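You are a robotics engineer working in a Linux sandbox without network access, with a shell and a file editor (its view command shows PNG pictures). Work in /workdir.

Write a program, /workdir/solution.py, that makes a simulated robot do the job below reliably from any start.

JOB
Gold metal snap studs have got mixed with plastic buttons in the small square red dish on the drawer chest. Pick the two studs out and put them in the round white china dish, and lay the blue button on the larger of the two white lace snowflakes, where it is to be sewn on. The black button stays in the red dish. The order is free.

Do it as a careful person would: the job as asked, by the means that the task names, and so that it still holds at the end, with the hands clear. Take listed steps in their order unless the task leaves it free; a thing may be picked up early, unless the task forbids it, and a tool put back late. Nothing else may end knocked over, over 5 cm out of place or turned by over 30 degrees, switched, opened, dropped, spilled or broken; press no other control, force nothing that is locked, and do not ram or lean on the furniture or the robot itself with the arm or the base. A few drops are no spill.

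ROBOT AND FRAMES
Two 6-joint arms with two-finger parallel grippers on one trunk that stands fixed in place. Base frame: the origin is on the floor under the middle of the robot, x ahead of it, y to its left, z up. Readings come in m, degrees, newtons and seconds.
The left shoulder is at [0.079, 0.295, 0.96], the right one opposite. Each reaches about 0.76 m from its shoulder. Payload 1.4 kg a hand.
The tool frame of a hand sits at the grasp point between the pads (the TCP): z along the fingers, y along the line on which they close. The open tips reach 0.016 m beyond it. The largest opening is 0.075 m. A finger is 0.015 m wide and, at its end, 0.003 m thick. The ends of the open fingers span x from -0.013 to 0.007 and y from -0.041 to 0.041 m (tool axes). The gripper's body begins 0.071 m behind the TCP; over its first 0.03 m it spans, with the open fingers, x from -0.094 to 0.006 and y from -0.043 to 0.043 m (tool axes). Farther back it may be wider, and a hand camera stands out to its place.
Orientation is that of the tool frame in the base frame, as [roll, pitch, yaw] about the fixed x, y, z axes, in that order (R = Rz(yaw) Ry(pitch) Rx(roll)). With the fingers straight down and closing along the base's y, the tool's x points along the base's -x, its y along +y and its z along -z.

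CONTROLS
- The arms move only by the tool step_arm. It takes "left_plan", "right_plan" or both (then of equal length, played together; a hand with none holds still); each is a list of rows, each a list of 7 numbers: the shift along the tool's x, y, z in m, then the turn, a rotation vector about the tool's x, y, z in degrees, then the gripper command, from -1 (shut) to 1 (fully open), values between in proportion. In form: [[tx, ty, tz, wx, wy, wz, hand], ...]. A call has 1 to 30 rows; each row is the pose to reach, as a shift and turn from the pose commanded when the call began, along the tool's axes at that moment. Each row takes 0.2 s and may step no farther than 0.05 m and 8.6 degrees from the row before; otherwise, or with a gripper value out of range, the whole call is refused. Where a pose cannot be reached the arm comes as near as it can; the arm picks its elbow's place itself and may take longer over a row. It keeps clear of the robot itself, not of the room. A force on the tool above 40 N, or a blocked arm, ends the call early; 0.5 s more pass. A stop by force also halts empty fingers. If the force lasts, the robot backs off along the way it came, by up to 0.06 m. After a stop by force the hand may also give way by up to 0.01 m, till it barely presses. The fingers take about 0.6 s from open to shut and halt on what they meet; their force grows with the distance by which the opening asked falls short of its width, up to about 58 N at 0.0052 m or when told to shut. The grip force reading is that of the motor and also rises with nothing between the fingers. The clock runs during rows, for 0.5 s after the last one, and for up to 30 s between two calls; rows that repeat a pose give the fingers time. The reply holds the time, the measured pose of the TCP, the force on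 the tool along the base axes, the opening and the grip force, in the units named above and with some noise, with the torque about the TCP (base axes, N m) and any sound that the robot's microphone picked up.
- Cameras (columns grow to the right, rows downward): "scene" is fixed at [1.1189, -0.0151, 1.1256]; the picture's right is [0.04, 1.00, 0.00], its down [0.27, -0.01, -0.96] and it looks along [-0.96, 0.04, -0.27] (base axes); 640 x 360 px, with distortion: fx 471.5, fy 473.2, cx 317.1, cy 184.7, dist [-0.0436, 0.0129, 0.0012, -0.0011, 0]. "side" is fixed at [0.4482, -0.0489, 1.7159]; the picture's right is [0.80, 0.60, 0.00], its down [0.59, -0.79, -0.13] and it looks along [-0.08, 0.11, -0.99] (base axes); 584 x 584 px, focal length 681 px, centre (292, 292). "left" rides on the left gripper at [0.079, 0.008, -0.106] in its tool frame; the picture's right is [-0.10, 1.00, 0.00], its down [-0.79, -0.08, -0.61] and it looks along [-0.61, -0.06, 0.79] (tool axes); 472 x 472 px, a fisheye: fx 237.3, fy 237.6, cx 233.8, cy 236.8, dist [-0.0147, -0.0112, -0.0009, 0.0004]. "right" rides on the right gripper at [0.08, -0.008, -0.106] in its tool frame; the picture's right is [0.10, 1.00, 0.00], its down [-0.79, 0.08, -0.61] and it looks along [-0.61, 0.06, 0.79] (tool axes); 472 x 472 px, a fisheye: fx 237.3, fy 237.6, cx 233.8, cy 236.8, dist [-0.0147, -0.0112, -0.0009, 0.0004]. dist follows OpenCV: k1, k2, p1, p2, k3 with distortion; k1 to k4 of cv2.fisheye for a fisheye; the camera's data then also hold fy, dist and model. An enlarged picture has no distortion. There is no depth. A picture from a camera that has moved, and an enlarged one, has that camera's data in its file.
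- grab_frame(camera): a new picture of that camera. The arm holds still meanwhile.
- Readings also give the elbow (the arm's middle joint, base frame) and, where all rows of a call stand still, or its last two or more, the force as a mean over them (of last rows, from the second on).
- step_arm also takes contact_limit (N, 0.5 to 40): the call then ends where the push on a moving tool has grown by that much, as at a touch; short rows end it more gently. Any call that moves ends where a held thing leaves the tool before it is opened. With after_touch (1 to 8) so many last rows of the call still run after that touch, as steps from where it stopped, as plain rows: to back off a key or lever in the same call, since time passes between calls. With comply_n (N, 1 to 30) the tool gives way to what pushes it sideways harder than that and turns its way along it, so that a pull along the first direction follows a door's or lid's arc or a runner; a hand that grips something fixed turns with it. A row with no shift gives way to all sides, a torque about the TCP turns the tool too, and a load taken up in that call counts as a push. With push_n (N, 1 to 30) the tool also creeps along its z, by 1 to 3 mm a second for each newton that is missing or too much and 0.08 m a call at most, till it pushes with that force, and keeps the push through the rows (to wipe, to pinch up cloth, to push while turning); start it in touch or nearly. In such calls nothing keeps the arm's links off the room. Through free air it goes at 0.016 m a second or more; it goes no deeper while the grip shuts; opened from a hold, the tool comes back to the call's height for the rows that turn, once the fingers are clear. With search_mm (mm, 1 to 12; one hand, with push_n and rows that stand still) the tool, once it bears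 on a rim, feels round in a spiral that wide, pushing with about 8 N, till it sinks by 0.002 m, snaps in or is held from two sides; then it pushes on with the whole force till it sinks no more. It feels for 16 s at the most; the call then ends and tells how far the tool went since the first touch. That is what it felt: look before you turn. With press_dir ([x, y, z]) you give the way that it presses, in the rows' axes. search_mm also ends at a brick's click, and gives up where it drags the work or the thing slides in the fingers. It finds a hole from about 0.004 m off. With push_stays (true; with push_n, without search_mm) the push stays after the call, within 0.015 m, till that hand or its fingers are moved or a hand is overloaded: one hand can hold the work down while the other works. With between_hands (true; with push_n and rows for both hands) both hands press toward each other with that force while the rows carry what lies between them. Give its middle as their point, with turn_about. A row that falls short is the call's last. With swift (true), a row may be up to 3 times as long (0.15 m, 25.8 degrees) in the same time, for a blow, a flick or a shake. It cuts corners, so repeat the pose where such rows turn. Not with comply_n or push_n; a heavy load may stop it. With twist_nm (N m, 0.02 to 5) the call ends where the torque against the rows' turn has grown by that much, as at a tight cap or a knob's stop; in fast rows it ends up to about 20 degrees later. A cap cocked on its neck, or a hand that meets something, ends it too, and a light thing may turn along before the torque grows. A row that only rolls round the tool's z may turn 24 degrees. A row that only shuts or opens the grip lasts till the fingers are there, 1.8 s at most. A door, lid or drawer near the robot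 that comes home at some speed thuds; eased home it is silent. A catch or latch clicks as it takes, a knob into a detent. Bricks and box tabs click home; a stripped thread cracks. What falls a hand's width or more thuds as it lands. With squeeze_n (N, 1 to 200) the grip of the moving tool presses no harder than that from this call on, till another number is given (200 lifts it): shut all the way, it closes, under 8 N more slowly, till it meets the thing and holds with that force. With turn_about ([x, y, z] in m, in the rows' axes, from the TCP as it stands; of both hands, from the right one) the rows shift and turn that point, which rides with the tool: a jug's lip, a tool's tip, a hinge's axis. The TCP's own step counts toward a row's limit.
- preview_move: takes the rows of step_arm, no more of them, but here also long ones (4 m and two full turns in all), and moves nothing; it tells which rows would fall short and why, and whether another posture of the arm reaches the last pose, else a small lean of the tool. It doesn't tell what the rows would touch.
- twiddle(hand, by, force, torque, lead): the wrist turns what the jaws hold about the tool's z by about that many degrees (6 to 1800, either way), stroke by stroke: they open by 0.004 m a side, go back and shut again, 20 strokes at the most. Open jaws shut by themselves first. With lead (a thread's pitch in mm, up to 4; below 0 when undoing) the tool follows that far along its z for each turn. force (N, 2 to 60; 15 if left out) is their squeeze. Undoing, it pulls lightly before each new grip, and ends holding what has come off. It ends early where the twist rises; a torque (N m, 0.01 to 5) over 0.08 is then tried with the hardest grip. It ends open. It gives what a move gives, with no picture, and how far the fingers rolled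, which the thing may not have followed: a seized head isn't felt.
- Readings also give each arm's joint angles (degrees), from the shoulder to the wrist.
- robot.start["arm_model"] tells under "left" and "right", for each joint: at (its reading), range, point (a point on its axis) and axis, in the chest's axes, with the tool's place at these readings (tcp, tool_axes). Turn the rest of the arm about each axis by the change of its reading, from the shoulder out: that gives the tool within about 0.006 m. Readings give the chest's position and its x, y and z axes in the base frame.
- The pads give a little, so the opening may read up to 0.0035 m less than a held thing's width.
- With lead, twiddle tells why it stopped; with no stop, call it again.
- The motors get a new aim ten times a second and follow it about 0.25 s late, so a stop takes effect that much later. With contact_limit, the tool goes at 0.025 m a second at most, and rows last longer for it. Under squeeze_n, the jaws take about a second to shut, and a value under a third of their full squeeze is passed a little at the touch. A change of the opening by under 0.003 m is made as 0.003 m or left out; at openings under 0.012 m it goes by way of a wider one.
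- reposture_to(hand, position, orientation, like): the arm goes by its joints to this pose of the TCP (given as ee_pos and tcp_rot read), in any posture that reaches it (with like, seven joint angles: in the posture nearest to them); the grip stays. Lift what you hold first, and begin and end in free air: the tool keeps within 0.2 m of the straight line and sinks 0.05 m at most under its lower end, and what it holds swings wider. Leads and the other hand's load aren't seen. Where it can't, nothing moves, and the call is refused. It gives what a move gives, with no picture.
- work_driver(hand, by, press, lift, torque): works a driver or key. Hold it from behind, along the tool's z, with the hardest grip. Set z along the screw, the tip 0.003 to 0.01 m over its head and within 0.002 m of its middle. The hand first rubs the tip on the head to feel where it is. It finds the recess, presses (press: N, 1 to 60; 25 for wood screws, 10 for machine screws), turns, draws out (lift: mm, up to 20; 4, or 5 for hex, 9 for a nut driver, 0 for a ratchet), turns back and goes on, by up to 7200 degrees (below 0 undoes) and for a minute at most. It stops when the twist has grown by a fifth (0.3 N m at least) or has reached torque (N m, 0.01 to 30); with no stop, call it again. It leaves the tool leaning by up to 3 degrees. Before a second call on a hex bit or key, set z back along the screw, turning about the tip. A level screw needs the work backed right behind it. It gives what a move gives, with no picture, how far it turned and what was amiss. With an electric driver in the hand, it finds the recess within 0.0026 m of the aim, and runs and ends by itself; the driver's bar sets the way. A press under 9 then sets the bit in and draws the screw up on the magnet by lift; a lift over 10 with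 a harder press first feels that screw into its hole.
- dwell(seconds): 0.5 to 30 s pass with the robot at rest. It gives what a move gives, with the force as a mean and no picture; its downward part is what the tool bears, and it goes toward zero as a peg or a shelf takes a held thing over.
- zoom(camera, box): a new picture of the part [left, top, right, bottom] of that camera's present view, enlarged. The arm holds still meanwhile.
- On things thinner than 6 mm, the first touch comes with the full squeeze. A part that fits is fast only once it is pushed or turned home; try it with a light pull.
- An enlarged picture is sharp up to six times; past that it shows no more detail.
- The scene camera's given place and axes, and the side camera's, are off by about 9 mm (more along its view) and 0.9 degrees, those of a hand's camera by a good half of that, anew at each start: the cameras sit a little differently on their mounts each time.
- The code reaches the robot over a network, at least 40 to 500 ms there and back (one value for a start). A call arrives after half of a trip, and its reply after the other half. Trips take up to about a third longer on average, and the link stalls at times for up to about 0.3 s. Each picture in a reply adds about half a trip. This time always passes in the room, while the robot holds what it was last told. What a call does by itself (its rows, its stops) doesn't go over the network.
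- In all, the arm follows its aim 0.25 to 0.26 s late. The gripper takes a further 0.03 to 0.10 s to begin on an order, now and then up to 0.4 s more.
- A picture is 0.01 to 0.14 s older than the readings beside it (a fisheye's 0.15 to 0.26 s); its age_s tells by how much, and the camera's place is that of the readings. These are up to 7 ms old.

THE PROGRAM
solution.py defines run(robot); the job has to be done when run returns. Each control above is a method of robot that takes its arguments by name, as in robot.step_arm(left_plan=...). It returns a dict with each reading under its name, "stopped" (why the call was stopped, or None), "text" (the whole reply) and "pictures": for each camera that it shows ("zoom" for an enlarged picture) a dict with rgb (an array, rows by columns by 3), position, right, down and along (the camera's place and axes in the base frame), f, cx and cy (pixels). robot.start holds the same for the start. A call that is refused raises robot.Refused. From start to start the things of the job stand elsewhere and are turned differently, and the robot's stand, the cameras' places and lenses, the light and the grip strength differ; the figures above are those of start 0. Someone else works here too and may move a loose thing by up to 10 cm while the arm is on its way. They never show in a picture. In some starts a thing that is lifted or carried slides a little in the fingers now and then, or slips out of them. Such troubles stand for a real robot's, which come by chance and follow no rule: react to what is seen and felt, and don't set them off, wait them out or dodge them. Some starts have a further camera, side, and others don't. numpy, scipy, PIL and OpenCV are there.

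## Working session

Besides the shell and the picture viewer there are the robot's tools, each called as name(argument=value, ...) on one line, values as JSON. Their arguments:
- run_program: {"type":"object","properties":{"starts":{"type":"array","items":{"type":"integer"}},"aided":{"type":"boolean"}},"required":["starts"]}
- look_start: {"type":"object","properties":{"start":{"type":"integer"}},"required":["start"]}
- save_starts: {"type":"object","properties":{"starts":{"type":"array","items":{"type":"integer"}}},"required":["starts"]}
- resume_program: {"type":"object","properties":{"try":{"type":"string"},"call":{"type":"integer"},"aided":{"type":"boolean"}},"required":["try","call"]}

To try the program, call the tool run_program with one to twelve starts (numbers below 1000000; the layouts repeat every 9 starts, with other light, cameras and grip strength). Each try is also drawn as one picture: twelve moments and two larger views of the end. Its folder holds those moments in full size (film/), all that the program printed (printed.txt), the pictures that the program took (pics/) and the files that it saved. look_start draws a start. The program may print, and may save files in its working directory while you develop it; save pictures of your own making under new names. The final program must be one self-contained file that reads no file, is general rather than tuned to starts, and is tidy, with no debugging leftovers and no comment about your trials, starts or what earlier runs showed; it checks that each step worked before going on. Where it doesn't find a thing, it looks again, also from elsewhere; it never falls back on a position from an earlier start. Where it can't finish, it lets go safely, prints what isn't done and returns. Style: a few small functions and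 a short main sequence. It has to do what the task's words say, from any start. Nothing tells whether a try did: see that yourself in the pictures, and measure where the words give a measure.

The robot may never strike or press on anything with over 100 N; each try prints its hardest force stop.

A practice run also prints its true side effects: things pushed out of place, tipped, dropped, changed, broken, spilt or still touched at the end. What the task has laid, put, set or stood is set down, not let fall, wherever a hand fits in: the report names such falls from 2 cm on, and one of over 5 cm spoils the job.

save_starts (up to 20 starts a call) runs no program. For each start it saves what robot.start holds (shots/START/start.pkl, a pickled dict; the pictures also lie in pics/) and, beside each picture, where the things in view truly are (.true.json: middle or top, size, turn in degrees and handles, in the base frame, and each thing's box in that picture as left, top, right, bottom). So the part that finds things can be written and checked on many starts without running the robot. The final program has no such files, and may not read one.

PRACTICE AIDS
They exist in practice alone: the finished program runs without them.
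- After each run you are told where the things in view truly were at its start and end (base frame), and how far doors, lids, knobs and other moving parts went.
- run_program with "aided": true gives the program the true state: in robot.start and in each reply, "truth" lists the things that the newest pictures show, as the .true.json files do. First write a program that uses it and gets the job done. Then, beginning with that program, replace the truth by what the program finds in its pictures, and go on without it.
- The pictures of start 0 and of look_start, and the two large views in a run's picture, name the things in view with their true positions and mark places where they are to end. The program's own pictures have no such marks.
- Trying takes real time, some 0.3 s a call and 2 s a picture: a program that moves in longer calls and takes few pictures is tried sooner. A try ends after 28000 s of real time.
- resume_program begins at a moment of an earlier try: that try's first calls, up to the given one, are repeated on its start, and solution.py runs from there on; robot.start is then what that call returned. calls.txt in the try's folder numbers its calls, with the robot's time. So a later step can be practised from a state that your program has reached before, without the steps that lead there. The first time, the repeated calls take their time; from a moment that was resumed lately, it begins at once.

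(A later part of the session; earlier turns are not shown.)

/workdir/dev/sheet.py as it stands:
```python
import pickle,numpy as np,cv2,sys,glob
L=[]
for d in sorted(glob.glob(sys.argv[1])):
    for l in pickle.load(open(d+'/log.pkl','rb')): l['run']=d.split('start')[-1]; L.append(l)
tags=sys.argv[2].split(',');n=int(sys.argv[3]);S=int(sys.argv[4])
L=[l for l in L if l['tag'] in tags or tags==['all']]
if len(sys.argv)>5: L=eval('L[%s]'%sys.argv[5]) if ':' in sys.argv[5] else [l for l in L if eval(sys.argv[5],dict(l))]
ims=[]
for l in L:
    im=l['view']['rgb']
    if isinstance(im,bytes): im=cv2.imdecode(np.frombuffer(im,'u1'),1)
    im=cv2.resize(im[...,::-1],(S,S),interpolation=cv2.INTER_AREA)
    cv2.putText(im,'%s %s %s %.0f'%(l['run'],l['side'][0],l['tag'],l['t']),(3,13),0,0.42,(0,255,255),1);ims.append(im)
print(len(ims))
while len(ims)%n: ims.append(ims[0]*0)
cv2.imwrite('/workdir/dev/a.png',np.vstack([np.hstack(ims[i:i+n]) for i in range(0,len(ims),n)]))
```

```bash
cd /workdir && wc dev/final.py && cat dev/final.py
```

```text
  720  4293 33537 dev/final.py
"""Put the two gold studs in the white dish and lay the blue button on the large snowflake.

Each hand finds things with its own camera and steers by it, so the errors of the arm's
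readings cancel out. The red dish is called the tray here, and the white dish the bowl.
Lengths are in metres, angles in degrees.
"""
from collections import namedtuple

import cv2
import numpy as np
from scipy.optimize import least_squares
from scipy.spatial.transform import Rotation

UP = np.array([0.0, 0.0, 1.0])
TIP = np.array([0.005, 0.0, 0.016])  # the corner of the fingers' ends that the camera sees, in tool axes
WRIST = np.array([0.005, 0.0, -0.19])  # the point about which the hand sags
TIP_WIDTH, TIP_THICKNESS, MAX_GAP, SQUEEZE = 0.012, 0.003, 0.075, 15
FINGER = np.array([(0.12 * up, 0, -up) for up in (0.04, 0.03, 0.007, 0.004, 0)] + [(-TIP_WIDTH / 2, 0, 0)]
                  + [(-TIP_WIDTH - up, 0, -up) for up in (0, 0.004, 0.007, 0.02, 0.035)])  # outline from TIP
TRAY_HALF, TRAY_CORNER, TRAY_WALL = 0.0385, 0.011, 0.003
BOWL_RADIUS, FLAKE_RADIUS = 0.059, 0.069
CLOTH, TRAY_OUTLINE = 0.003, 0.01  # heights above the chest's top

Spot = namedtuple("Spot", "score centre yaw", defaults=(0.0,))  # a score from 1 on is a sure find
Item = namedtuple("Item", "name colour radius edge")  # edge: height of its rim
Place = namedtuple("Place", "name find radius floor rim")  # heights above the chest's top
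Grasp = namedtuple("Grasp", "risk yaw lean offset opening")  # offset: from the item to the fingertips


class NotFound(Exception):
    """Something that the job needs is nowhere to be seen."""


# ---------------------------------------------------------------- geometry

def spin(yaw):
    return Rotation.from_euler("z", yaw, degrees=True).as_matrix()


def ahead(yaw):
    return spin(yaw)[:, 0]


def attitude(yaw, lean):
    """Tool axes with the fingers down and their tips leaning ahead along yaw."""
    return Rotation.from_euler("yz", [180 - lean, yaw], degrees=True).as_matrix()


def flat(vectors):
    """Horizontal length."""
    return np.linalg.norm(vectors[..., :2], axis=-1)


def at_height(point, z):
    return np.r_[point[:2], z]


def grid(half, step=0.001):
    """A level grid of points, reaching half steps each way."""
    x, y = np.mgrid[-half:half + 1, -half:half + 1] * step
    return np.dstack([x, y, 0 * x])


def beyond_tray(points, centre, yaw):
    """How far points lie outside the tray's outline; negative inside it."""
    over = abs(((points - centre) @ spin(yaw))[..., :2]) - (TRAY_HALF - TRAY_CORNER)
    return flat(np.maximum(over, 0)) + np.minimum(over.max(-1), 0) - TRAY_CORNER


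class View:
    """An undistorted picture, the pose of the camera that took it and the point it was aimed at."""

    def __init__(self, picture, place, axes, aim):
        self.rgb, self.f, self.c = picture["rgb"], picture["f"], np.array([picture["cx"], picture["cy"]])
        self.place, self.axes, self.aim = place, axes, aim

    def rays(self, pixels):
        return np.c_[(pixels - self.c) / self.f, np.ones(len(pixels))] @ self.axes.T

    def ground(self, pixels, z):
        rays = self.rays(pixels)
        return self.place + rays * (z - self.place[2]) / np.minimum(rays[:, 2:], -0.01)

    def from_above(self, centre, half=200, step=0.001):
        """The picture redrawn as a map of the level plane round a point, and each map pixel's place."""
        points = centre + grid(half, step)
        local = (points - self.place) @ self.axes
        pixels = self.c + self.f * local[..., :2] / np.maximum(local[..., 2:], 1e-3)
        return cv2.remap(self.rgb, pixels.astype("f4"), None, cv2.INTER_CUBIC), points


# ---------------------------------------------------------------- the arms

class Hand:
    """One arm with its gripper, its camera and what that camera has found."""

    def __init__(self, robot, side):
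        self.robot, self.side, self.reply = robot, side, robot.start
        self.model, self.lens = robot.start["arm_model"][side], robot.start["pictures"][side]
        self.chest = np.array(robot.start["chest position"])
        self.pivot = self.chest + self.model["point"][0]
        tcp, axes = self.reading()
        self.eye = axes.T @ (self.lens["position"] - tcp) - TIP
        self.eye_axes = axes.T @ np.array([self.lens[k] for k in ("right", "down", "along")]).T
        self.sag, self.opening, self.took_at = np.eye(3), MAX_GAP, None
        self.table, self.known = self.chest[2] - 0.2, {}  # calibrate() measures the table's height

    def read(self, name):
        return np.array(self.reply[f"{self.side}_{name}"])

    def reading(self):
        return self.read("ee_pos"), Rotation.from_euler("xyz", self.read("tcp_rot"), degrees=True).as_matrix()

    def bearing(self, point):
        return np.degrees(np.arctan2(point[1] - self.pivot[1], point[0] - self.pivot[0]))

    def error(self, point):
        """The turn from the read to the true tool axes; it swings round with the shoulder."""
        heading = spin(self.bearing(point))
        return heading @ self.sag @ heading.T

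    def lever(self, point, axes):
        """The way from the read TCP to the true fingertips, for these read tool axes."""
        return axes @ WRIST + self.error(point) @ axes @ (TIP - WRIST)

    @property
    def tip(self):
        return self.reading()[0] + self.lever(*self.reading())

    @property
    def axes(self):
        return self.error(self.tip) @ self.reading()[1]

    @property
    def gap(self):
        return float(self.read("finger_gap"))

    @property
    def holds(self):
        return self.opening == 0 and self.gap > 0.002

    def in_tray(self, point):
        return beyond_tray(point, *self.known[TRAY][1:]) < 0

    def move(self, tip=None, axes=None, opening=None, pace=0.03, rest=1, **options):
        """Go straight to a pose of the fingertips; what is left out stays as it is."""
        tcp, now = self.reading()
        tip = self.tip if tip is None else tip
        then = now if axes is None else self.error(tip).T @ axes
        self.opening = self.opening if opening is None else opening
        shift = now.T @ (tip - self.lever(tip, then) - tcp)
        turn = Rotation.from_matrix(now.T @ then).as_rotvec(degrees=True)
        count = min(30 - rest, 1 + int(max(np.linalg.norm(shift) / pace, np.linalg.norm(turn) / 7)))
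        rows = [np.r_[np.r_[shift, turn] * min(1, row / count), 2 * self.opening / MAX_GAP - 1].tolist()
                for row in range(1, count + rest + 1)]
        self.reply = self.robot.step_arm(**{f"{self.side}_plan": rows}, **options)

    def chain(self, angles):
        """Fingertips, read tool axes and Jacobian at these joint angles."""
        turn, shift, axes, points = np.eye(3), self.chest, [], []
        for axis, point, angle in zip(self.model["axis"], self.model["point"], angles - self.model["at"]):
            axes.append(turn @ axis)
            points.append(turn @ point + shift)
            turn = turn @ Rotation.from_rotvec(np.multiply(axis, angle), degrees=True).as_matrix()
            shift = points[-1] - turn @ point
        tcp, tool = turn @ self.model["tcp"] + shift, turn @ np.transpose(self.model["tool_axes"])
        tip = tcp + self.lever(tcp, tool)
        return tip, tool, np.c_[np.cross(axes, tip - points), axes].T

    def reaches(self, tip, axes):
        angles, axes = self.read("joint angles"), self.error(tip).T @ axes
        low, high = np.transpose(self.model["range"])
        margin = np.array([3, 3, 0, 15, 3, 3, 3])
        for _ in range(12):
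            there, tool, jacobian = self.chain(angles)
            miss = np.r_[tip - there, Rotation.from_matrix(axes @ tool.T).as_rotvec()]
            if np.linalg.norm(miss) < 1e-3:
                return True
            step = np.clip(np.degrees(np.linalg.pinv(jacobian) @ miss), -25, 25)
            angles = np.clip(angles + step, low + margin, high - margin)
        return False

    def swing(self, shift):
        """How the tool turns when only three joints make a shift."""
        jacobian = self.chain(self.read("joint angles"))[2][:, [0, 1, 4]]
        return Rotation.from_rotvec(jacobian[3:] @ np.linalg.solve(jacobian[:3], shift)).as_matrix()

    def nudge(self, shift, **options):
        """Shift the fingertips with three joints only, so that the others' friction stays out of it."""
        self.move(self.tip + shift, self.error(self.tip + shift) @ self.swing(shift) @ self.reading()[1], **options)

    def zoom(self, box, aim):
        picture = self.robot.zoom(camera=self.side, box=[int(edge) for edge in box])["pictures"]["zoom"]
        return View(picture, self.tip + self.axes @ self.eye, self.axes @ self.eye_axes, aim)

    def look(self, point, around):
        """An enlarged picture of what lies that far around a point."""
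        ray = self.eye_axes.T @ (self.axes.T @ (point - self.tip) - self.eye)
        offset = self.lens["f"] * np.arctan2(flat(ray), ray[2]) * ray[:2] / max(flat(ray), 1e-9)
        half = np.clip(self.lens["f"] * around / np.linalg.norm(ray), 40, 120)
        middle = np.clip(offset + [self.lens["cx"], self.lens["cy"]], half, len(self.lens["rgb"]) - half)
        return self.zoom([*(middle - half), *(middle + half)], point)


# ---------------------------------------------------------------- finding things in a picture

def blur(image, sigma):
    return cv2.GaussianBlur(image.astype("f4"), (0, 0), sigma)


def chroma(rgb):
    smooth = blur(rgb, 1)
    return np.moveaxis(smooth / (smooth.sum(2, keepdims=True) + 15), 2, 0)


def red(rgb):
    r, g, b = chroma(rgb)
    return (r - g > 0.13) & (b - g > -0.03)


def gold(rgb):
    """Not a plain mask: the bright yellow of metal counts for more than the dull one of cloth."""
    r, g, b = chroma(rgb)
    glint = (rgb[..., :2].min(2) > 225) & (g - b > 0.02)
    mask = ((g - b > 0.09) & (r > 1.03 * g)) | (glint & (glint.mean() < 0.025))
    shine = (blur(rgb[..., 0], 1) - blur(rgb[..., 2], 1)) / np.percentile(rgb[rgb > 0], 90)
    return mask * np.clip(shine / 0.4, 0.55, 1)


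def blue(rgb):
    r, g, b = chroma(rgb)
    return (b - r > 0.08) & (b - g > 0.06)


def colourless(rgb):
    return np.ptp(chroma(rgb), axis=0) < 0.07


def white(rgb):
    light = blur(rgb.min(2), 1)
    return colourless(rgb) & (light > 0.5 * np.percentile(light[light > 0], 90))


def mean_over(image, weights):
    kernel = (weights / (abs(weights).sum() + 1e-9)).astype("f4")
    return cv2.filter2D(image.astype("f4"), -1, kernel, borderType=cv2.BORDER_CONSTANT)


def peak(scores, points, yaw=0.0):
    index = np.unravel_index(scores.argmax(), scores.shape)
    return Spot(float(scores[index]), points[index], yaw)


def best(spots):
    return max(spots, key=lambda spot: spot.score, default=None)


def edges(image, faint):
    """Colour edges as complex numbers: the angle is twice the edge's, the size tends to 1 above faint."""
    light = np.log(blur(image, 1) + 8)
    dx, dy = np.gradient(light - 0.6 * light.mean(2, keepdims=True), axis=(0, 1))
    return ((dx + 1j * dy) ** 2).sum(2) / ((dx ** 2 + dy ** 2).sum(2) + faint ** 2)


def follows(edge, beyond, width):
    """For each pixel, how well the edges round it follow an outline, given as the distance beyond it."""
    dx, dy = np.gradient(beyond)
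    outline = np.exp(2j * np.arctan2(dy, dx) - (beyond / width) ** 2)
    return sum(mean_over(part(edge), part(outline)) * abs(part(outline)).sum()
               for part in (np.real, np.imag)) / abs(outline).sum()


def match_tray(view, guess, half, rises, turns):
    """The best match, near a guess, of the tray's outline: its rim and the foot of the wall facing the camera."""
    around, spots = grid(60), []
    foot = 0.007 * (view.place - guess.centre) / (view.place - guess.centre)[2]
    maps = [view.from_above(guess.centre + 0.001 * up * UP, half) for up in rises]
    maps = [(edges(image, 0.1), red(image), points) for image, points in maps]
    for yaw in np.add(guess.yaw, turns):
        beyond = np.minimum(beyond_tray(around, 0, yaw), beyond_tray(around, foot, yaw))
        for edge, mask, points in maps:
            redness = mean_over(mask, abs(beyond + 0.006) < 0.004)
            spots.append(peak(follows(edge, beyond, half * 1e-5) * redness / 0.42, points, yaw))
    return best(spots)


def find_tray(view, table):
    """A red rounded square, matched from coarse to fine. Its size in the picture also gives its height."""
    spot = match_tray(view, Spot(0, at_height(view.aim, table + TRAY_OUTLINE)), 200, (-12, 0, 12), range(0, 90, 10))
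    spot = match_tray(view, spot, 100, (-5, 0, 5), range(-6, 7, 2))
    return match_tray(view, spot, 80, range(-7, 8), (0,))


def find_bowl(view, table):
    """A round edge of the bowl's size with plain white inside it."""
    image, points = view.from_above(at_height(view.aim, table + BOWL.rim))
    edge, beyond = edges(image, 0.007), flat(grid(70)) - BOWL_RADIUS
    rim = np.max([follows(edge, beyond + play, 0.002) for play in (-0.003, 0, 0.003)], 0)
    return peak(rim * mean_over(white(image), abs(beyond + 0.02) < 0.012) ** 2 / 0.42, points)


def find_flake(view, table):
    """White lace that looks the same after a quarter turn, out to the large snowflake's radius."""
    image, points = view.from_above(at_height(view.aim, table + CLOTH))
    light = np.log(image.min(2) + 15.0)
    lace = np.pad(blur(np.tanh((blur(light, 0.7) - blur(light, 3)) / 0.08), 0.7), 70)
    size, alike = len(image), 0
    offsets = [(u, v) for u in range(1, 70, 2) for v in range(1, 70, 2)
               if 0.36 < np.hypot(u, v) * 0.001 / FLAKE_RADIUS < 0.9]
    for u, v in offsets:
        a, b, c, d = (lace[70 + i:70 + i + size, 70 + j:70 + j + size] for i, j in ((u, v), (-v, u), (-u, -v), (v, -u)))
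        alike += (a + c) * (b + d) / len(offsets)
    return peak(alike * mean_over(white(image), flat(grid(40)) < 0.04) / 0.4, points)


def find_items(view, item, z):
    """Patches of an item's colour and size that stand out from their surroundings, the clearest first."""
    image, points = view.from_above(at_height(view.aim, z))
    mask, out = item.colour(image), flat(grid(25)) / item.radius
    scores, spots = (mean_over(mask, out < 1) - mean_over(mask, abs(out - 1.7) < 0.4)) / 0.65, []
    while scores.max() > 0.3:
        spots.append(peak(scores, points))
        scores[flat(points - spots[-1].centre) < 1.6 * item.radius] = 0
    return spots


def measure_item(view, item, guess, within):
    """The item near a guess, placed exactly by its round edge and its colour."""
    step = 0.00025
    image, points = view.from_above(guess, 64 + int(within / step), step)
    edge, mask = edges(image, 0.03), item.colour(image)
    out, off = flat(grid(64, step)) / item.radius, flat(points - guess)
    rim = np.max([follows(edge, out - size, 0.05) for size in (0.95, 1, 1.05, 1.1)], 0)
    inside, outside = mean_over(mask, out < 1), mean_over(mask, abs(out - 1.35) < 0.15)
    return peak((rim * np.minimum(1.8, 0.9 + 3 * inside) + 1.2 * (inside - outside) - 15 * off) * (off < within), points)
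< truncated lines 338-408 >
...or view, tip, tool in zip(views, tips, axes):
            view.place = tip + tool @ hand.eye
        pairs, wrists = shared_points(views, hand.table), tips + axes @ (WRIST - TIP)
        if pairs:
            break
    else:
        raise NotFound("the chest's top is not to be found")

    def seen_at(i, points, x):  # x: table height, common sag, and a little play for each view
        tilt = Rotation.from_rotvec(spin(hand.bearing(tips[i])) @ (x[1:4] + x[4 + 3 * i:7 + 3 * i])).as_matrix()
        place, rays = wrists[i] + tilt @ (views[i].place - wrists[i]), (points - views[i].place) @ tilt.T
        return (place + rays * (x[0] - place[2]) / rays[:, 2:])[:, :2].ravel() / (views[0].place[2] - x[0])

    def misfit(x):
        return np.concatenate([seen_at(i, a, x) - seen_at(j, b, x) for i, a, j, b in pairs] + [x[4:]]) / 0.002

    x = least_squares(misfit, np.r_[hand.table, np.zeros(3 + 3 * len(views))], loss="soft_l1", x_scale=0.01).x
    hand.table, hand.sag = x[0], Rotation.from_rotvec(x[1:4]).as_matrix()
    for view, tip, wrist in zip(views, tips, wrists):
        view.place, view.axes = wrist + hand.error(tip) @ (view.place - wrist), hand.error(tip) @ view.axes
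    return views


# ---------------------------------------------------------------- looking about

def sweep(hand, reach, turns):
    """Swing the hand inward over the chest and take a wide view at each stop."""
    for yaw in -np.sign(hand.pivot[1]) * np.array(turns):
        hand.move(at_height(hand.pivot, hand.table + 0.15) + reach * ahead(yaw), attitude(yaw, 15), MAX_GAP, rest=2)
        yield hand.zoom([126, 40, 346, 260], hand.tip)


def hover(hand, point, turn=0):
    """Look down on a point from close by, with the hand turned aside by so many degrees."""
    yaw = hand.bearing(point) + turn
    hand.move(at_height(point, hand.table + 0.1) - 0.02 * ahead(yaw), attitude(yaw, 20), MAX_GAP, rest=2)
    return hand.look(point, 0.085)


def recognise(hand, place, view):
    """Whether a view shows a place about where it was last seen. A sure match becomes its known position."""
    last, spot = hand.known[place], place.find(view, hand.table)
    if spot.score >= 1:
        hand.known[place] = spot
    return flat(spot.centre - last.centre) < (0.03 if spot.score >= 1 else 0.015 if last.score >= 1 else 0)


def locate(hand, place, turn=0):
    """See a place from close by, searching the top anew if it isn't where it was last seen."""
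    for reach in (None, 0.47, 0.38):
        if reach:
            hand.known[place] = best(place.find(view, hand.table) for view in sweep(hand, reach, range(-4, 57, 12)))
        for aside in (turn, turn - 25):
            view = hover(hand, hand.known[place].centre, aside)
            if recognise(hand, place, view):
                return view
    raise NotFound(f"the {place.name} is not to be found")


def find_loose(hand, item, goal, turn, tried):
    """An item that isn't at its goal yet, and a view of it: in the tray, along the way or round about."""
    def loose(view, z):
        return [measure_item(view, item, spot.centre, 0.004) for spot in find_items(view, item, z)
                if flat(spot.centre - view.aim) < 0.1 and flat(spot.centre - hand.known[goal].centre) > goal.radius]

    def weighed(spot):  # likelier near the way, and less likely where grasps have already failed
        failures = sum(flat(point - spot.centre) < 0.006 for point in tried)
        return spot._replace(score=spot.score - 6 * flat(way - spot.centre).min() - 0.15 * failures)

    view = locate(hand, TRAY, turn)
    spot = best(spot for spot in loose(view, hand.table + TRAY.floor) if hand.in_tray(spot.centre))
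    if spot:
        return spot.centre, view
    way, finds = np.linspace(hand.known[TRAY].centre, hand.known[goal].centre, 7), []
    for point in (*way[1::2], *(way[0] + 0.08 * ahead(yaw) for yaw in (-50, 0, 50, 110)), *tried[-1:]):
        finds += map(weighed, loose(hover(hand, point, turn), hand.table + CLOTH))
        if finds and best(finds).score > 1.2:
            break
    if finds and best(finds).score > 0.55:
        return best(finds).centre, hover(hand, best(finds).centre, turn)
    return None


# ---------------------------------------------------------------- picking and placing

def clearance(hand, points, centre, others):
    """How far points near centre stay from the tray's wall and from other things, sideways or overhead."""
    beyond = beyond_tray(points, *hand.known[TRAY][1:])
    wall = -beyond - TRAY_WALL if hand.in_tray(centre) else beyond
    rooms = [np.maximum(flat(points - top) - radius, points[..., 2] - top[2]) for top, radius in others]
    return np.min([np.maximum(wall, points[..., 2] - hand.table - TRAY.rim), *rooms], 0)


def risk(room):
    return np.exp(-room / 0.001)


def bite_risk(item, bite, lean):
    """The bite is how far along the fingers' ends the item lies; tilted ends soon pass over a thin item."""
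    lifted = np.maximum(bite * np.radians(lean + 3.5), (bite - TIP_WIDTH) * np.radians(lean - 3.5))
    return risk(bite + 0.0015) + risk(TIP_WIDTH - bite) + risk(7 * (item.edge - lifted))


def fit_fingers(hand, item, centre, others, yaw, lean):
    """The safest grasp in one attitude."""
    bites, gaps = np.arange(0, TIP_WIDTH, 0.001), np.arange(0.001, 0.0051, 0.0005)
    bite, side, gap, outer, _, _ = np.ix_(bites, [1, -1], gaps, [0, 1], [0], [0])
    across = side * (item.radius + outer * (gap + TIP_THICKNESS - 0.1 * FINGER[:, 2:]))
    points = centre - item.edge * UP - bite * ahead(yaw) + across * ahead(yaw + 90) + FINGER @ attitude(yaw, lean).T
    fingers = risk(gaps) + risk(clearance(hand, points, centre, others).min((3, 4)))
    risks = fingers.min(2).sum(1) + bite_risk(item, bites, lean)
    left, right = gaps[fingers[risks.argmin()].argmin(1)]
    offset = spin(yaw) @ [-bites[risks.argmin()], (left - right) / 2, -item.edge]
    return Grasp(risks.min(), yaw, lean, offset, 2 * item.radius + left + right)


def plan_grasp(hand, item, centre, view, turn):
    """The safest grasp that the arm reaches and the camera can watch; turn breaks ties."""
    others = [(spot.centre + 0.004 * UP, kind.radius) for kind in (STUD, BLUE, BLACK)
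              for spot in find_items(view, kind, centre[2])
              if spot.score > 0.6 and hand.in_tray(spot.centre) and flat(spot.centre - centre) > 1.5 * item.radius]
    bowl = [(hand.known[BOWL].centre, BOWL_RADIUS + 0.003)] if hand.known[BOWL].score >= 1 else []
    options = []
    for aside in range(-110, 111, 10):
        for lean in (1.5, 4, 8, 13, 18, 24, 30):
            yaw = hand.bearing(centre) + aside
            grasp = fit_fingers(hand, item, centre, others + bowl, yaw, lean)
            sight = centre + np.outer(np.linspace(0, 0.4, 40), attitude(yaw, lean) @ hand.eye)
            hidden = risk(clearance(hand, sight, centre, bowl).min())
            options.append(grasp._replace(risk=grasp.risk + hidden + 0.0005 * abs(aside - turn) + 0.003 * lean))
    for grasp in sorted(options, key=lambda option: option.risk):
        if grasp.risk < risk(-0.006) and hand.reaches(centre + 0.03 * UP, attitude(grasp.yaw, grasp.lean)):
            return grasp
    return None


def lower(hand, aim, lowest):
    """Sink in steps toward the point that aim() gives, till something bears or the tips are down to lowest.

    Contact shows as ordered travel that the arm doesn't make. False if aim() loses its point.
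    """
    slack, pauses = -0.02, 0  # at first the joints' friction may swallow this much
    for _ in range(40):
        target = aim()
        if target is None:
            return False
        before = hand.tip
        height = before[2] - target[2]
        miss = (target - before) * (slack < 0.002)  # steering while in touch would drag things along
        drop = np.clip(height - 0.012, 0.003, 0.012)
        if flat(miss) > 0.003 and 0.009 < height < 0.015 and pauses < 4:
            drop, pauses = 0, pauses + 1
        hand.nudge(at_height(miss * np.clip(flat(miss) / 0.006, 0.6, 1), -drop))
        sunk = before[2] - hand.tip[2]
        slack = 0 if sunk > 0.6 * drop > 0 else slack + drop - sunk
        if hand.tip[2] < lowest or slack > (0.007 if height < 0.003 else 0.015):
            break
    return True


def rise(hand, height):
    """Lift the fingertips straight up; the first step leans outward against the arm's inward drag."""
    for outward in (0.15, 0, 0, 0):
        left = hand.table + height - hand.tip[2]
        if left > 0.003:
            hand.nudge(left * (UP + outward * ahead(hand.bearing(hand.tip))), pace=0.01)


def ease_off(hand):
    """Lift the fingertips just off the cloth, so that they don't gather it up as they shut."""
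    floor = hand.tip[2]
    for step in [0.008] + [0.002] * 15:
        if hand.tip[2] < floor + 0.0007:
            hand.nudge(step * (UP + 0.15 * ahead(hand.bearing(hand.tip))))


def grip(hand, item, opening):
    """Shut the fingers, and open them again if what stops them can't be the item."""
    hand.move(opening=0, rest=4, squeeze_n=SQUEEZE)
    hand.took_at = hand.tip, hand.axes
    if not 0.5 < hand.gap / item.radius < 2.1:
        hand.move(opening=opening, rest=2)


def pick(hand, item, centre, grasp):
    """Steer the fingers down round an item by sight, shut them and lift. Gives up if the item is gone."""
    axes, within = attitude(grasp.yaw, grasp.lean), 0.028

    def aim():
        nonlocal centre, within
        view = hand.look(centre, 0.03)
        spot = measure_item(view, item, centre, within)
        if spot.score < 1:  # it may be hidden by the fingers, or lie tilted so that it isn't round
            if hand.tip[2] < centre[2] + 0.012:
                return centre + grasp.offset
            spot = best(spot for spot in find_items(view, item, centre[2]) if flat(spot.centre - centre) < within)
        if spot is None:
            return None
        centre, within = spot.centre, 0.01
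        return centre + grasp.offset

    hand.move(at_height(centre, hand.tip[2]), axes, grasp.opening, squeeze_n=200)
    hand.move(centre + grasp.offset + 0.04 * UP, hand.swing(0.04 * UP) @ axes, rest=2)
    for allowed in (0.6, 1.2, np.inf):
        there = settled = lower(hand, aim, hand.table - 0.01)
        if there:  # the touch tells the floor's height, and with it where the item truly lies
            centre = at_height(centre, min(hand.tip[2], hand.table + TRAY.floor + 0.005) + item.edge)
            aim()
            bite, aside, _ = (centre - hand.tip) @ spin(grasp.yaw)
            settled = bite_risk(item, bite, grasp.lean) + risk(grasp.opening / 2 - item.radius - abs(aside)) < allowed
        if settled:
            if not hand.in_tray(centre):
                ease_off(hand)
            grip(hand, item, grasp.opening)
        if hand.holds and hand.in_tray(centre):
            hand.table = hand.tip[2] - TRAY.floor
        rise(hand, TRAY.rim + 0.015)
        if settled or not there:
            return


def fetch(hand, item, centre, view, turn):
    """Plan and make the grasp of an item seen in a view."""
    if item is STUD and not shows_post(view, centre):
        item = UPTURNED
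    elif not hand.in_tray(centre):
        item = item._replace(edge=0.002)  # the fingers sink into cloth, the item doesn't
    sight = view.place - centre
    centre = centre + sight * item.edge / sight[2]
    grasp = plan_grasp(hand, item, centre, view, turn)
    if grasp:
        pick(hand, item, centre, grasp)


def carry(hand, item, goal, offset):
    """Bring the held item over its goal, following that if it was moved. Returns where the tips are to go down."""
    seen = False
    for _ in range(12):
        spot = hand.known[goal]
        yaw = hand.bearing(spot.centre)
        target = at_height(spot.centre, hand.table + goal.floor) + offset - 0.004 * ahead(yaw)
        if not hand.holds or flat(target - hand.tip) < 0.01:
            return target if hand.holds and seen else None
        part = 1 / np.ceil(flat(target - hand.tip) / 0.06)
        stop = hand.tip + part * (target - hand.tip)
        hanging = max(0, 2 * item.radius - 0.002 - hand.gap)  # an item that has swivelled hangs lower
        height = max(TRAY.rim, goal.rim * (flat(stop - spot.centre) < 0.1)) + 0.013 + hanging
        rise(hand, height)
        turn = Rotation.from_matrix(attitude(yaw, 10) @ hand.axes.T).as_rotvec()
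        hand.move(at_height(stop, hand.table + height), Rotation.from_rotvec(part * turn).as_matrix() @ hand.axes,
                  pace=0.02)
        seen = recognise(hand, goal, hand.look(spot.centre, 0.12))
    return None


def set_down(hand, item, target):
    lower(hand, lambda: target if hand.holds else None, target[2] + 0.001)
    hand.move(opening=2 * item.radius + 0.007, rest=2)


def put_back(hand, item):
    tip, axes = hand.took_at
    hand.move(at_height(tip, hand.tip[2]), axes, pace=0.02)
    set_down(hand, item, tip)


def survey(hand):
    """Calibrate a hand and note where it sees the three places."""
    views = calibrate(hand)
    hand.known = {place: best(place.find(view, hand.table) for view in views) for place in (TRAY, BOWL, FLAKE)}
    locate(hand, TRAY)
    hand.table = hand.known[TRAY].centre[2] - TRAY_OUTLINE


def deliver(hand, item, count, goal):
    """Move items to their goal till that many are seen lying there."""
    tried = []
    for turn in (0,) * count + (0, 30, -30) * 3:
        view = locate(hand, goal, turn)
        if count_on(hand, view, item, goal) >= count:
            return True
        offset = clear_patch(hand, view) if goal is BOWL else 0
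        found = find_loose(hand, item, goal, turn, tried)
        if found:
            tried.append(found[0])
            fetch(hand, item, *found, turn)
        target = carry(hand, item, goal, offset)
        if target is not None:
            set_down(hand, item, target)
        elif hand.holds:
            put_back(hand, item)
        rise(hand, BOWL.rim + 0.02)
    return count_on(hand, locate(hand, goal), item, goal) >= count


def park(hand):
    hand.move(hand.pivot + [0.24, 0, 0.05], attitude(0, 0), MAX_GAP)


def run(robot):
    left, right = Hand(robot, "left"), Hand(robot, "right")
    park(left)
    for hand, item, count, goal in ((right, STUD, 2, BOWL), (left, BLUE, 1, FLAKE)):
        try:
            survey(hand)
            if not deliver(hand, item, count, goal):
                print(f"Not done: a {item.name} is not to be seen at the {goal.name}.")
            if hand is left and not count_on(hand, locate(hand, TRAY), BLACK, TRAY):
                print("Not done: the black button is not to be seen in the red dish.")
        except (NotFound, robot.Refused) as trouble:
            print(f"Not done: moving the {item.name} to the {goal.name} ({trouble}).")
            if hand.holds:
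                put_back(hand, item)
            rise(hand, BOWL.rim + 0.02)
        park(hand)
```

```bash
cd /workdir && sed -n 334,412p dev/final.py; python -m pyflakes dev/final.py 2>&1 | head; awk 'length>120' dev/final.py | wc -l; cat dev/tail.py
```

```text
    inside, outside = mean_over(mask, out < 1), mean_over(mask, abs(out - 1.35) < 0.15)
    return peak((rim * np.minimum(1.8, 0.9 + 3 * inside) + 1.2 * (inside - outside) - 15 * off) * (off < within), points)


def shows_post(view, centre):
    return abs(edges(view.from_above(centre, 10, 0.0003)[0], 0.05)).mean() > 0.3


def clear_patch(hand, view):
    """The offset from the bowl's middle to a bare part of its floor."""
    image = view.from_above(at_height(hand.known[BOWL].centre, hand.table + BOWL.floor), 30)[0]
    bare = mean_over(white(image), flat(grid(12)) < 0.012)
    return peak((bare - 5 * flat(grid(30))) * (flat(grid(30)) < 0.016), grid(30)).centre


def count_on(hand, view, item, place):
    spots = find_items(view, item, hand.table + place.floor)
    return sum(flat(spot.centre - hand.known[place].centre) < place.radius for spot in spots)


STUD = Item("stud", gold, 0.0065, 0.0007)
UPTURNED = STUD._replace(edge=0.0035)  # standing on its post
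BLUE = Item("blue button", blue, 0.0107, 0.002)
BLACK = Item("black button", colourless, 0.0107, 0.002)
TRAY = Place("red dish", find_tray, 0.04, 0.006, 0.013)
BOWL = Place("white dish", find_bowl, 0.045, 0.009, 0.04)
FLAKE = Place("large snowflake", find_flake, 0.03, 0.007, 0.003)


# ---------------------------------------------------------------- calibration

def find_eye(hand, views):
    """The camera's place on the gripper, from the fingertips: they stay dark while the background changes."""
    light = blur(np.max([view.rgb.max(2) for view in views], 0), 0.8)
    shade = np.median([light[-30:, :30], light[-30:, -30:]])
    dark = (light < shade + 0.4 * (np.median(light) - shade)).astype("u1")
    labels = cv2.connectedComponents(cv2.morphologyEx(dark, cv2.MORPH_OPEN, np.ones((3, 3))))[1]
    tips = []
    for corner in (labels[-30:, :30], labels[-30:, -30:]):
        rows, columns = np.nonzero(labels == np.bincount(corner[corner > 0], minlength=1).argmax())
        tips.append([columns[rows < rows.min() + views[-1].f / 75].mean(), rows.min()])
    rays = views[-1].rays(np.array(tips)) @ hand.axes
    rays /= rays[:, 2:]
    eye = -rays.mean(0) * (hand.gap + TIP_THICKNESS) / max(np.linalg.norm(rays[0] - rays[1]), 0.01)
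    return eye if np.linalg.norm(eye - hand.eye) < 0.02 else hand.eye


def shared_points(views, z):
    """For pairs of views, where on the plane z each of them sees the same features of the table."""
    sift, features, pairs = cv2.SIFT_create(contrastThreshold=0.02), [], []
    for i, view in enumerate(views):
        image, points = view.from_above(at_height(view.aim, z))
        keys, codes = sift.detectAndCompute(image, cv2.erode(image.max(2), np.ones((15, 15))))
        if len(keys) < 15:
            continue
        places = points[0, 0] + [[key.pt[1] * 0.001, key.pt[0] * 0.001, 0] for key in keys]
        for j, other_places, other_codes in features:
            matches = [a for a, b in cv2.BFMatcher().knnMatch(codes, other_codes, k=2) if a.distance < 0.7 * b.distance]
            if len(matches) >= 20:
                here, there = places[[m.queryIdx for m in matches]], other_places[[m.trainIdx for m in matches]]
                level = cv2.findHomography(here[:, :2], there[:, :2], cv2.RANSAC, 0.002)[1].ravel() > 0
                pairs.append((i, here[level], j, there[level]))
        features.append((i, places, codes))
    return pairs


def calibrate(hand):
    """Sweep once to measure the camera's mount, the hand's sag and the table's height; returns the views."""
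    for reach in (0.43, 0.47):
        views, fingers, tips, axes = zip(*[(view, hand.zoom([134, 110, 334, 310], hand.tip), hand.tip, hand.axes)
                                           for view in sweep(hand, reach, (8, 20, 32, 44))])
        hand.eye = find_eye(hand, fingers)
        for view, tip, tool in zip(views, tips, axes):
            view.place = tip + tool @ hand.eye
        pairs, wrists = shared_points(views, hand.table), tips + axes @ (WRIST - TIP)
        if pairs:
            break
    else:
        raise NotFound("the chest's top is not to be found")
python3.13: No module named pyflakes
1


# ================= development logging =================
import pickle as _pk, traceback as _tb
np.set_printoptions(suppress=True,linewidth=200,precision=1)
LOG=[];TXT=[];SUM=[];TAG=['']
def note(*a): TXT.append(' '.join(str(x) for x in a))
def brief(*a): note('#',*a);SUM.append(' '.join(str(x) for x in a))
_move=Hand.move
def move(s,tip=None,*a,**k):
    t0=s.tip;held=s.holds;_move(s,tip,*a,**k);r=s.reply
    extra=[l for l in r['text'].split('\n') if not l.startswith(('left_','right_','chest','t:')) and 'joints allow' not in l]
    note(s.side[0],r['t'],TAG[-1],'want',((t0 if tip is None else tip)-t0)*1000,'moved',(s.tip-t0)*1000,'at',s.tip*1000,'F',r[s.side+'_wrist_force'],'gap',s.gap,r['stopped'] or '',extra or '')
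    if r['stopped']: brief('STOP',r['t'],TAG[-1],str(r['stopped'])[:50],s.tip*1000)
    if k.get('squeeze_n')==SQUEEZE: brief('shut g%.1f'%(s.gap*1000))
    if held and s.opening>0: brief('rel z%.1f F%.1f'%(s.tip[2]*1000,r[s.side+'_wrist_force'][2]))
    elif held and not s.holds: brief('LOST',r['t'],TAG[-1],s.tip*1000)
Hand.move=move
_zoom=Hand.zoom
def zoom(s,box,aim):
    v=_zoom(s,box,aim);d=dict(v.__dict__);d['rgb']=cv2.imencode('.jpg',v.rgb,[1,97])[1].tobytes()
    LOG.append(dict(tag=TAG[-1],side=s.side,view=d,pose=(s.tip,s.axes),gap=s.gap,t=s.reply['t'],pivot=s.pivot,eye=s.eye,eye_axes=s.eye_axes,sag=s.sag,table=s.table))
    return v
Hand.zoom=zoom
def wrap(name,after=None):
    f=globals()[name]
    def g(*a,**k):
        TAG.append(name)
        try: r=f(*a,**k)
        finally: TAG.pop()
        if after: after(r,*a)
        return r
    globals()[name]=g;return g
def sp(s): return 'None' if s is None else '%.2f %s %.0f'%(s.score,s.centre*1000,s.yaw)
def _meas(r,v,item,g,w):
    sc=r.score;r=r.centre if sc>=1 else None
    p,R=LOG[-1]['pose'];y=R[:,1];fw=np.cross(y,UP)
    LOG[-1]['rel']=None if r is None else np.array([fw@(r-p),y@(r-p),r[2]-p[2]])*1000
    note('   meas %.2f'%sc,None if r is None else r*1000,'rel',LOG[-1]['rel'])
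def _pick(r,h,*a): LOG[-1]['tag']='touch';brief('rel',LOG[-1].get('rel'),'g%.1f'%(h.gap*1000))
wrap('measure_item',_meas)
wrap('calibrate',lambda r,h:brief('\n ',h.side,'table %.0f'%(h.table*1000),'sag',Rotation.from_matrix(h.sag).as_rotvec(degrees=True),'eye',h.eye*1000))
wrap('locate',lambda r,h,p,*a:note('located',p.name,sp(h.known[p])))
wrap('find_loose',lambda r,h,*a:brief('\n    t%.0f loose'%h.reply['t'],None if r is None else r[0]*1000))
wrap('count_on',lambda r,h,v,i,p:(brief('n=%d'%r),LOG[-1].update(tag='count')))
def _plan(r,h,i,c,*a):
    if r is None: return brief('NOPLAN')
    brief('UP '*(i is UPTURNED)+'r%.1f yaw%.0f lean%.0f b%.0f op%.0f'%(r.risk,r.yaw-h.bearing(c),r.lean,-r.offset@ahead(r.yaw)*1000,r.opening*1000))
wrap('plan_grasp',_plan)
wrap('lower',lambda r,h,*a:TAG[-1]=='pick' and brief('z%.1f'%(h.tip[2]*1000) if r else 'gone'))
wrap('pick',_pick);wrap('rise');wrap('set_down');wrap('put_back',lambda *a:brief('PUTBACK'))
wrap('carry',lambda r,h,*a:brief('carry',None if r is None else r*1000,'g%.1f'%(h.gap*1000)))
TRAY,BOWL,FLAKE=[p._replace(find=wrap(p.find.__name__,lambda r,*a,n=p.name:note('   find',n,sp(r)))) for p in(TRAY,BOWL,FLAKE)]
_run=run
def run(robot):
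    try: _run(robot)
    except BaseException: brief(_tb.format_exc());raise
    finally:
        _pk.dump(LOG,open('log.pkl','wb'));open('notes.txt','w').write('\n'.join(TXT)+'\n');open('brief.txt','w').write(' | '.join(SUM)+'\n')
_ease=ease_off
def ease_off(h):
    t=h.tip;_ease(h);y=h.axes[:,1];d=h.tip-t;brief('ease',np.array([np.cross(y,UP)@d,y@d,d[2]])*1000)
```

```bash
cd /workdir && cat runs/018_start28/brief.txt | sed -E 's/rel z/down/g' | cut -c1-420; ls runs/018_start28; grep -n STOP runs/018_start28/notes.txt
```

```text
  right table 760 sag [-1.1  2.2  0.5] eye [  79.5   -3.  -127.5] | n=0 | 
    t30 loose [426.8  28.1 764.4] | r0.1 yaw-40 lean2 b3 op23 | z766.5 | shut g11.5 | rel [1.  0.2 0.7] g11.5 | DROP 0.57 | n=0 | 
    t69 loose [427.   -4.1 766.1] | r0.2 yaw10 lean4 b1 op20 | z764.5 | shut g11.8 | rel [ 0.7 -0.6  0.7] g11.8 | SHIFT [42.7 58.9  0. ] | carry [ 448.4 -203.3  767.4] g11.8 | down767.8 F0.9 | n=1 | 
    t129 loose [447.7 -96.7 761.4] | r0.0 yaw0 lean2 b5 op23 | z760.9 | ease [ 0.3 -0.4  1.3] | shut g3.7 | rel [ 3.3 -0.4  2. ] g3.7 | DROP 0.46 | n=1 | 
    t174 loose [459.5 -45.6 761.4] | r0.0 yaw30 lean2 b6 op23 | z761.6 | ease [ 0.4 -0.7  1.2] | STOP 199.8 pick stopped in row 1 (right hand): the force on the to [459.1 -50.4 767.6] | shut g0.7 | rel [4.6 0.5 2. ] g22.6 | carry None g22.6 | n=1 | 
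    t232 loose None | carry None g74.7 | n=1 | 
    t257 loose None | carry None g74.7 | n=1 | 
    t282 loose None | carry None g74.7 | n=1 | 
    t309 loose None | carry None g74.7 | n=1 | 
    t334 loose None | carry None g74.7 | n=1 | 
    t359 loose None | carry None g74.7 | n=1 | 
    t386 loose None | carry None g74.7 | n=1 | 
  left table 761 sag [ 0.3 -1.9 -0.5] eye [  77.9    4.7 -131.9] | n=0 | 
    t417 loose [477.8  -8.3 767.8] | r0.2 yaw-60 lean8 b3 op29 | z764.3 | shut g20.7 | rel [5.8 1.3 2. ] g20.7 | DROP 0.50 | n=0 | 
    t467 loose [481.4  88.3 761.3] | r0.0 yaw0 lean2 b5 op31 | z761.8 | ease [-0.2  0.4  0.8] | shut g21.1 | rel [1.3 0.5 2. ] g21.1 | SHIFT [ 2.3 59.4  0. ] | carry [475.3 191.7 765.3] g21.1 | down766.3 F-0.1 | n=1 | n=1
brief.txt
calls.txt
film
film.png
log.pkl
notes.txt
pics
printed.txt
solution.py
225:# STOP 199.8 pick stopped in row 1 (right hand): the force on the to [459.1 -50.4 767.6]
```

```bash
cd /workdir && sed -n 200,232p runs/018_start28/notes.txt | cut -c1-330; python dev/sheet.py 'runs/018_start28' pick,touch,locate,find_loose 6 260 '190<t<232'
```

```text
   meas 2.42 [457.9 -47.4 763.4] rel [  3.1   1.3 -28. ]
r 182.2 lower want [ -1.2  -1.4 -12. ] moved [ -2.4  -1.9 -11.6] at [454.7 -52.4 779.8] F [-3.9, -2.1, -0.2] gap 0.0226  
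   meas 2.35 [458.1 -47.4 763.4] rel [  6.   -0.5 -16.5]
r 183.7 lower want [ 0.4 -0.2 -6.5] moved [ 1.5  1.3 -3.7] at [456.1 -51.1 776.2] F [-2.2, -0.6, 1.1] gap 0.0226  
   meas 2.40 [458.1 -47.7 763.4] rel [  4.    0.  -12.8]
r 185.1 lower want [ 0.  0. -3.] moved [ 0.2  0.1 -4.3] at [456.3 -51.  771.9] F [-1.9, -1.6, 1.2] gap 0.0226  
   meas 2.37 [458.4 -47.4 763.4] rel [ 4.2 -0.  -8.5]
r 186.6 lower want [-0.4 -1.  -3. ] moved [-0.8 -1.3 -4. ] at [455.5 -52.4 767.9] F [-4.4, -3.1, -0.3] gap 0.0226  
   meas 2.36 [458.1 -47.9 763.4] rel [ 5.2 -0.2 -4.5]
r 188.0 lower want [-0.1 -0.5 -3. ] moved [-0.4 -0.6 -3. ] at [455.1 -52.9 764.9] F [-7.6, -4.3, 0.0] gap 0.0226  
   meas 2.34 [458.1 -48.2 763.4] rel [ 5.6 -0.4 -1.5]
r 189.5 lower want [ 0.1 -0.3 -3. ] moved [ 1.3  0.3 -1.7] at [456.4 -52.7 763.1] F [-1.2, -0.6, 1.0] gap 0.0226  
   meas 2.32 [458.4 -47.9 763.4] rel [5.1 0.5 0.2]
r 191.2 lower want [-0.5 -0.3 -3. ] moved [-0.2 -0.3 -1.4] at [456.3 -53.  761.8] F [-9.0, -6.0, 1.2] gap 0.0226  
   meas 2.28 [458.1 -48.4 763.4] rel [4.9 0.5 1.6]
r 192.7 lower want [ 0.  0. -3.] moved [ 0.4  0.1 -0. ] at [456.7 -52.9 761.8] F [-1.5, -1.8, 2.5] gap 0.0229  
   meas 2.28 [458.4 -48.2 763.4] rel [5.  0.7 1.6]
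r 194.2 lower want [ 0.  0. -3.] moved [ 0.   0.  -0.2] at [456.7 -52.9 761.6] F [-3.8, -0.9, 2.9] gap 0.0229  
# z761.6
   meas 2.28 [458.4 -48.7 763.6] rel [4.6 0.5 2. ]
r 195.6 pick want [1.  0.6 8. ] moved [0.  0.  0.5] at [456.7 -52.9 762.1] F [-2.3, -1.7, 1.5] gap 0.0229  
r 196.7 pick want [0.3 0.2 2. ] moved [-0.1 -0.1  0.1] at [456.6 -53.  762.2] F [-2.6, -0.5, 0.7] gap 0.0229  
r 197.8 pick want [0.3 0.2 2. ] moved [0.9 0.2 0.6] at [457.5 -52.9 762.7] F [0.9, 1.3, 0.2] gap 0.0229  
# ease [ 0.4 -0.7  1.2]
r 199.8 pick want [0. 0. 0.] moved [1.6 2.4 4.9] at [459.1 -50.4 767.6] F [7.8, 5.2, -0.2] gap 0.0007 stopped in row 1 (right hand): the force on the tool passed its limit at 40 N (the readings are from after the stop); the commanded pose is now the measured one ['stops so far: 1, the hardest at 40 N', 'stopped in row 1 (right h
# STOP 199.8 pick stopped in row 1 (right hand): the force on the to [459.1 -50.4 767.6]
# shut g0.7
r 201.3 pick want [0. 0. 0.] moved [-0.7 -0.7 -0.5] at [458.4 -51.1 767.2] F [0.7, 0.6, 0.7] gap 0.0226  ['stops so far: 1, the hardest at 40 N']
r 202.6 rise want [ 2.4  1.5 19.2] moved [-1.2 -0.9  7.4] at [457.2 -52.  774.6] F [2.9, 0.9, -1.9] gap 0.0226  ['stops so far: 1, the hardest at 40 N']
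r 204.0 rise want [ 0.   0.  11.8] moved [ 1.1 -0.2 13.1] at [458.3 -52.2 787.7] F [7.7, 6.4, -1.5] gap 0.0226  ['stops so far: 1, the hardest at 40 N']
# rel [4.6 0.5 2. ] g22.6
# carry None g22.6
r 205.7 rise want [ 3.9  2.4 30.7] moved [ 3.1  2.3 31.5] at [461.4 -49.9 819.2] F [2.7, 2.8, -2.0] gap 0.0226  ['stops so far: 1, the hardest at 40 N']
10
```

View /workdir/dev/a.png

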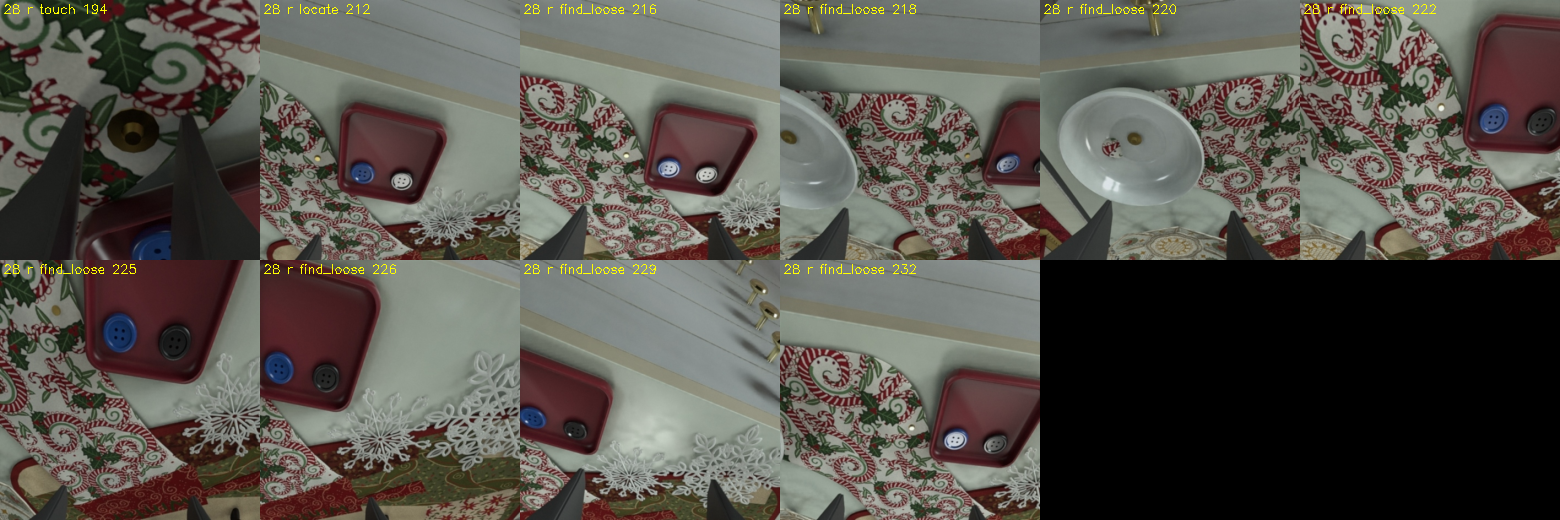

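```bash
cd /workdir && cat dev/final.py dev/tail.py > solution.py
```

```text
(no output)
```

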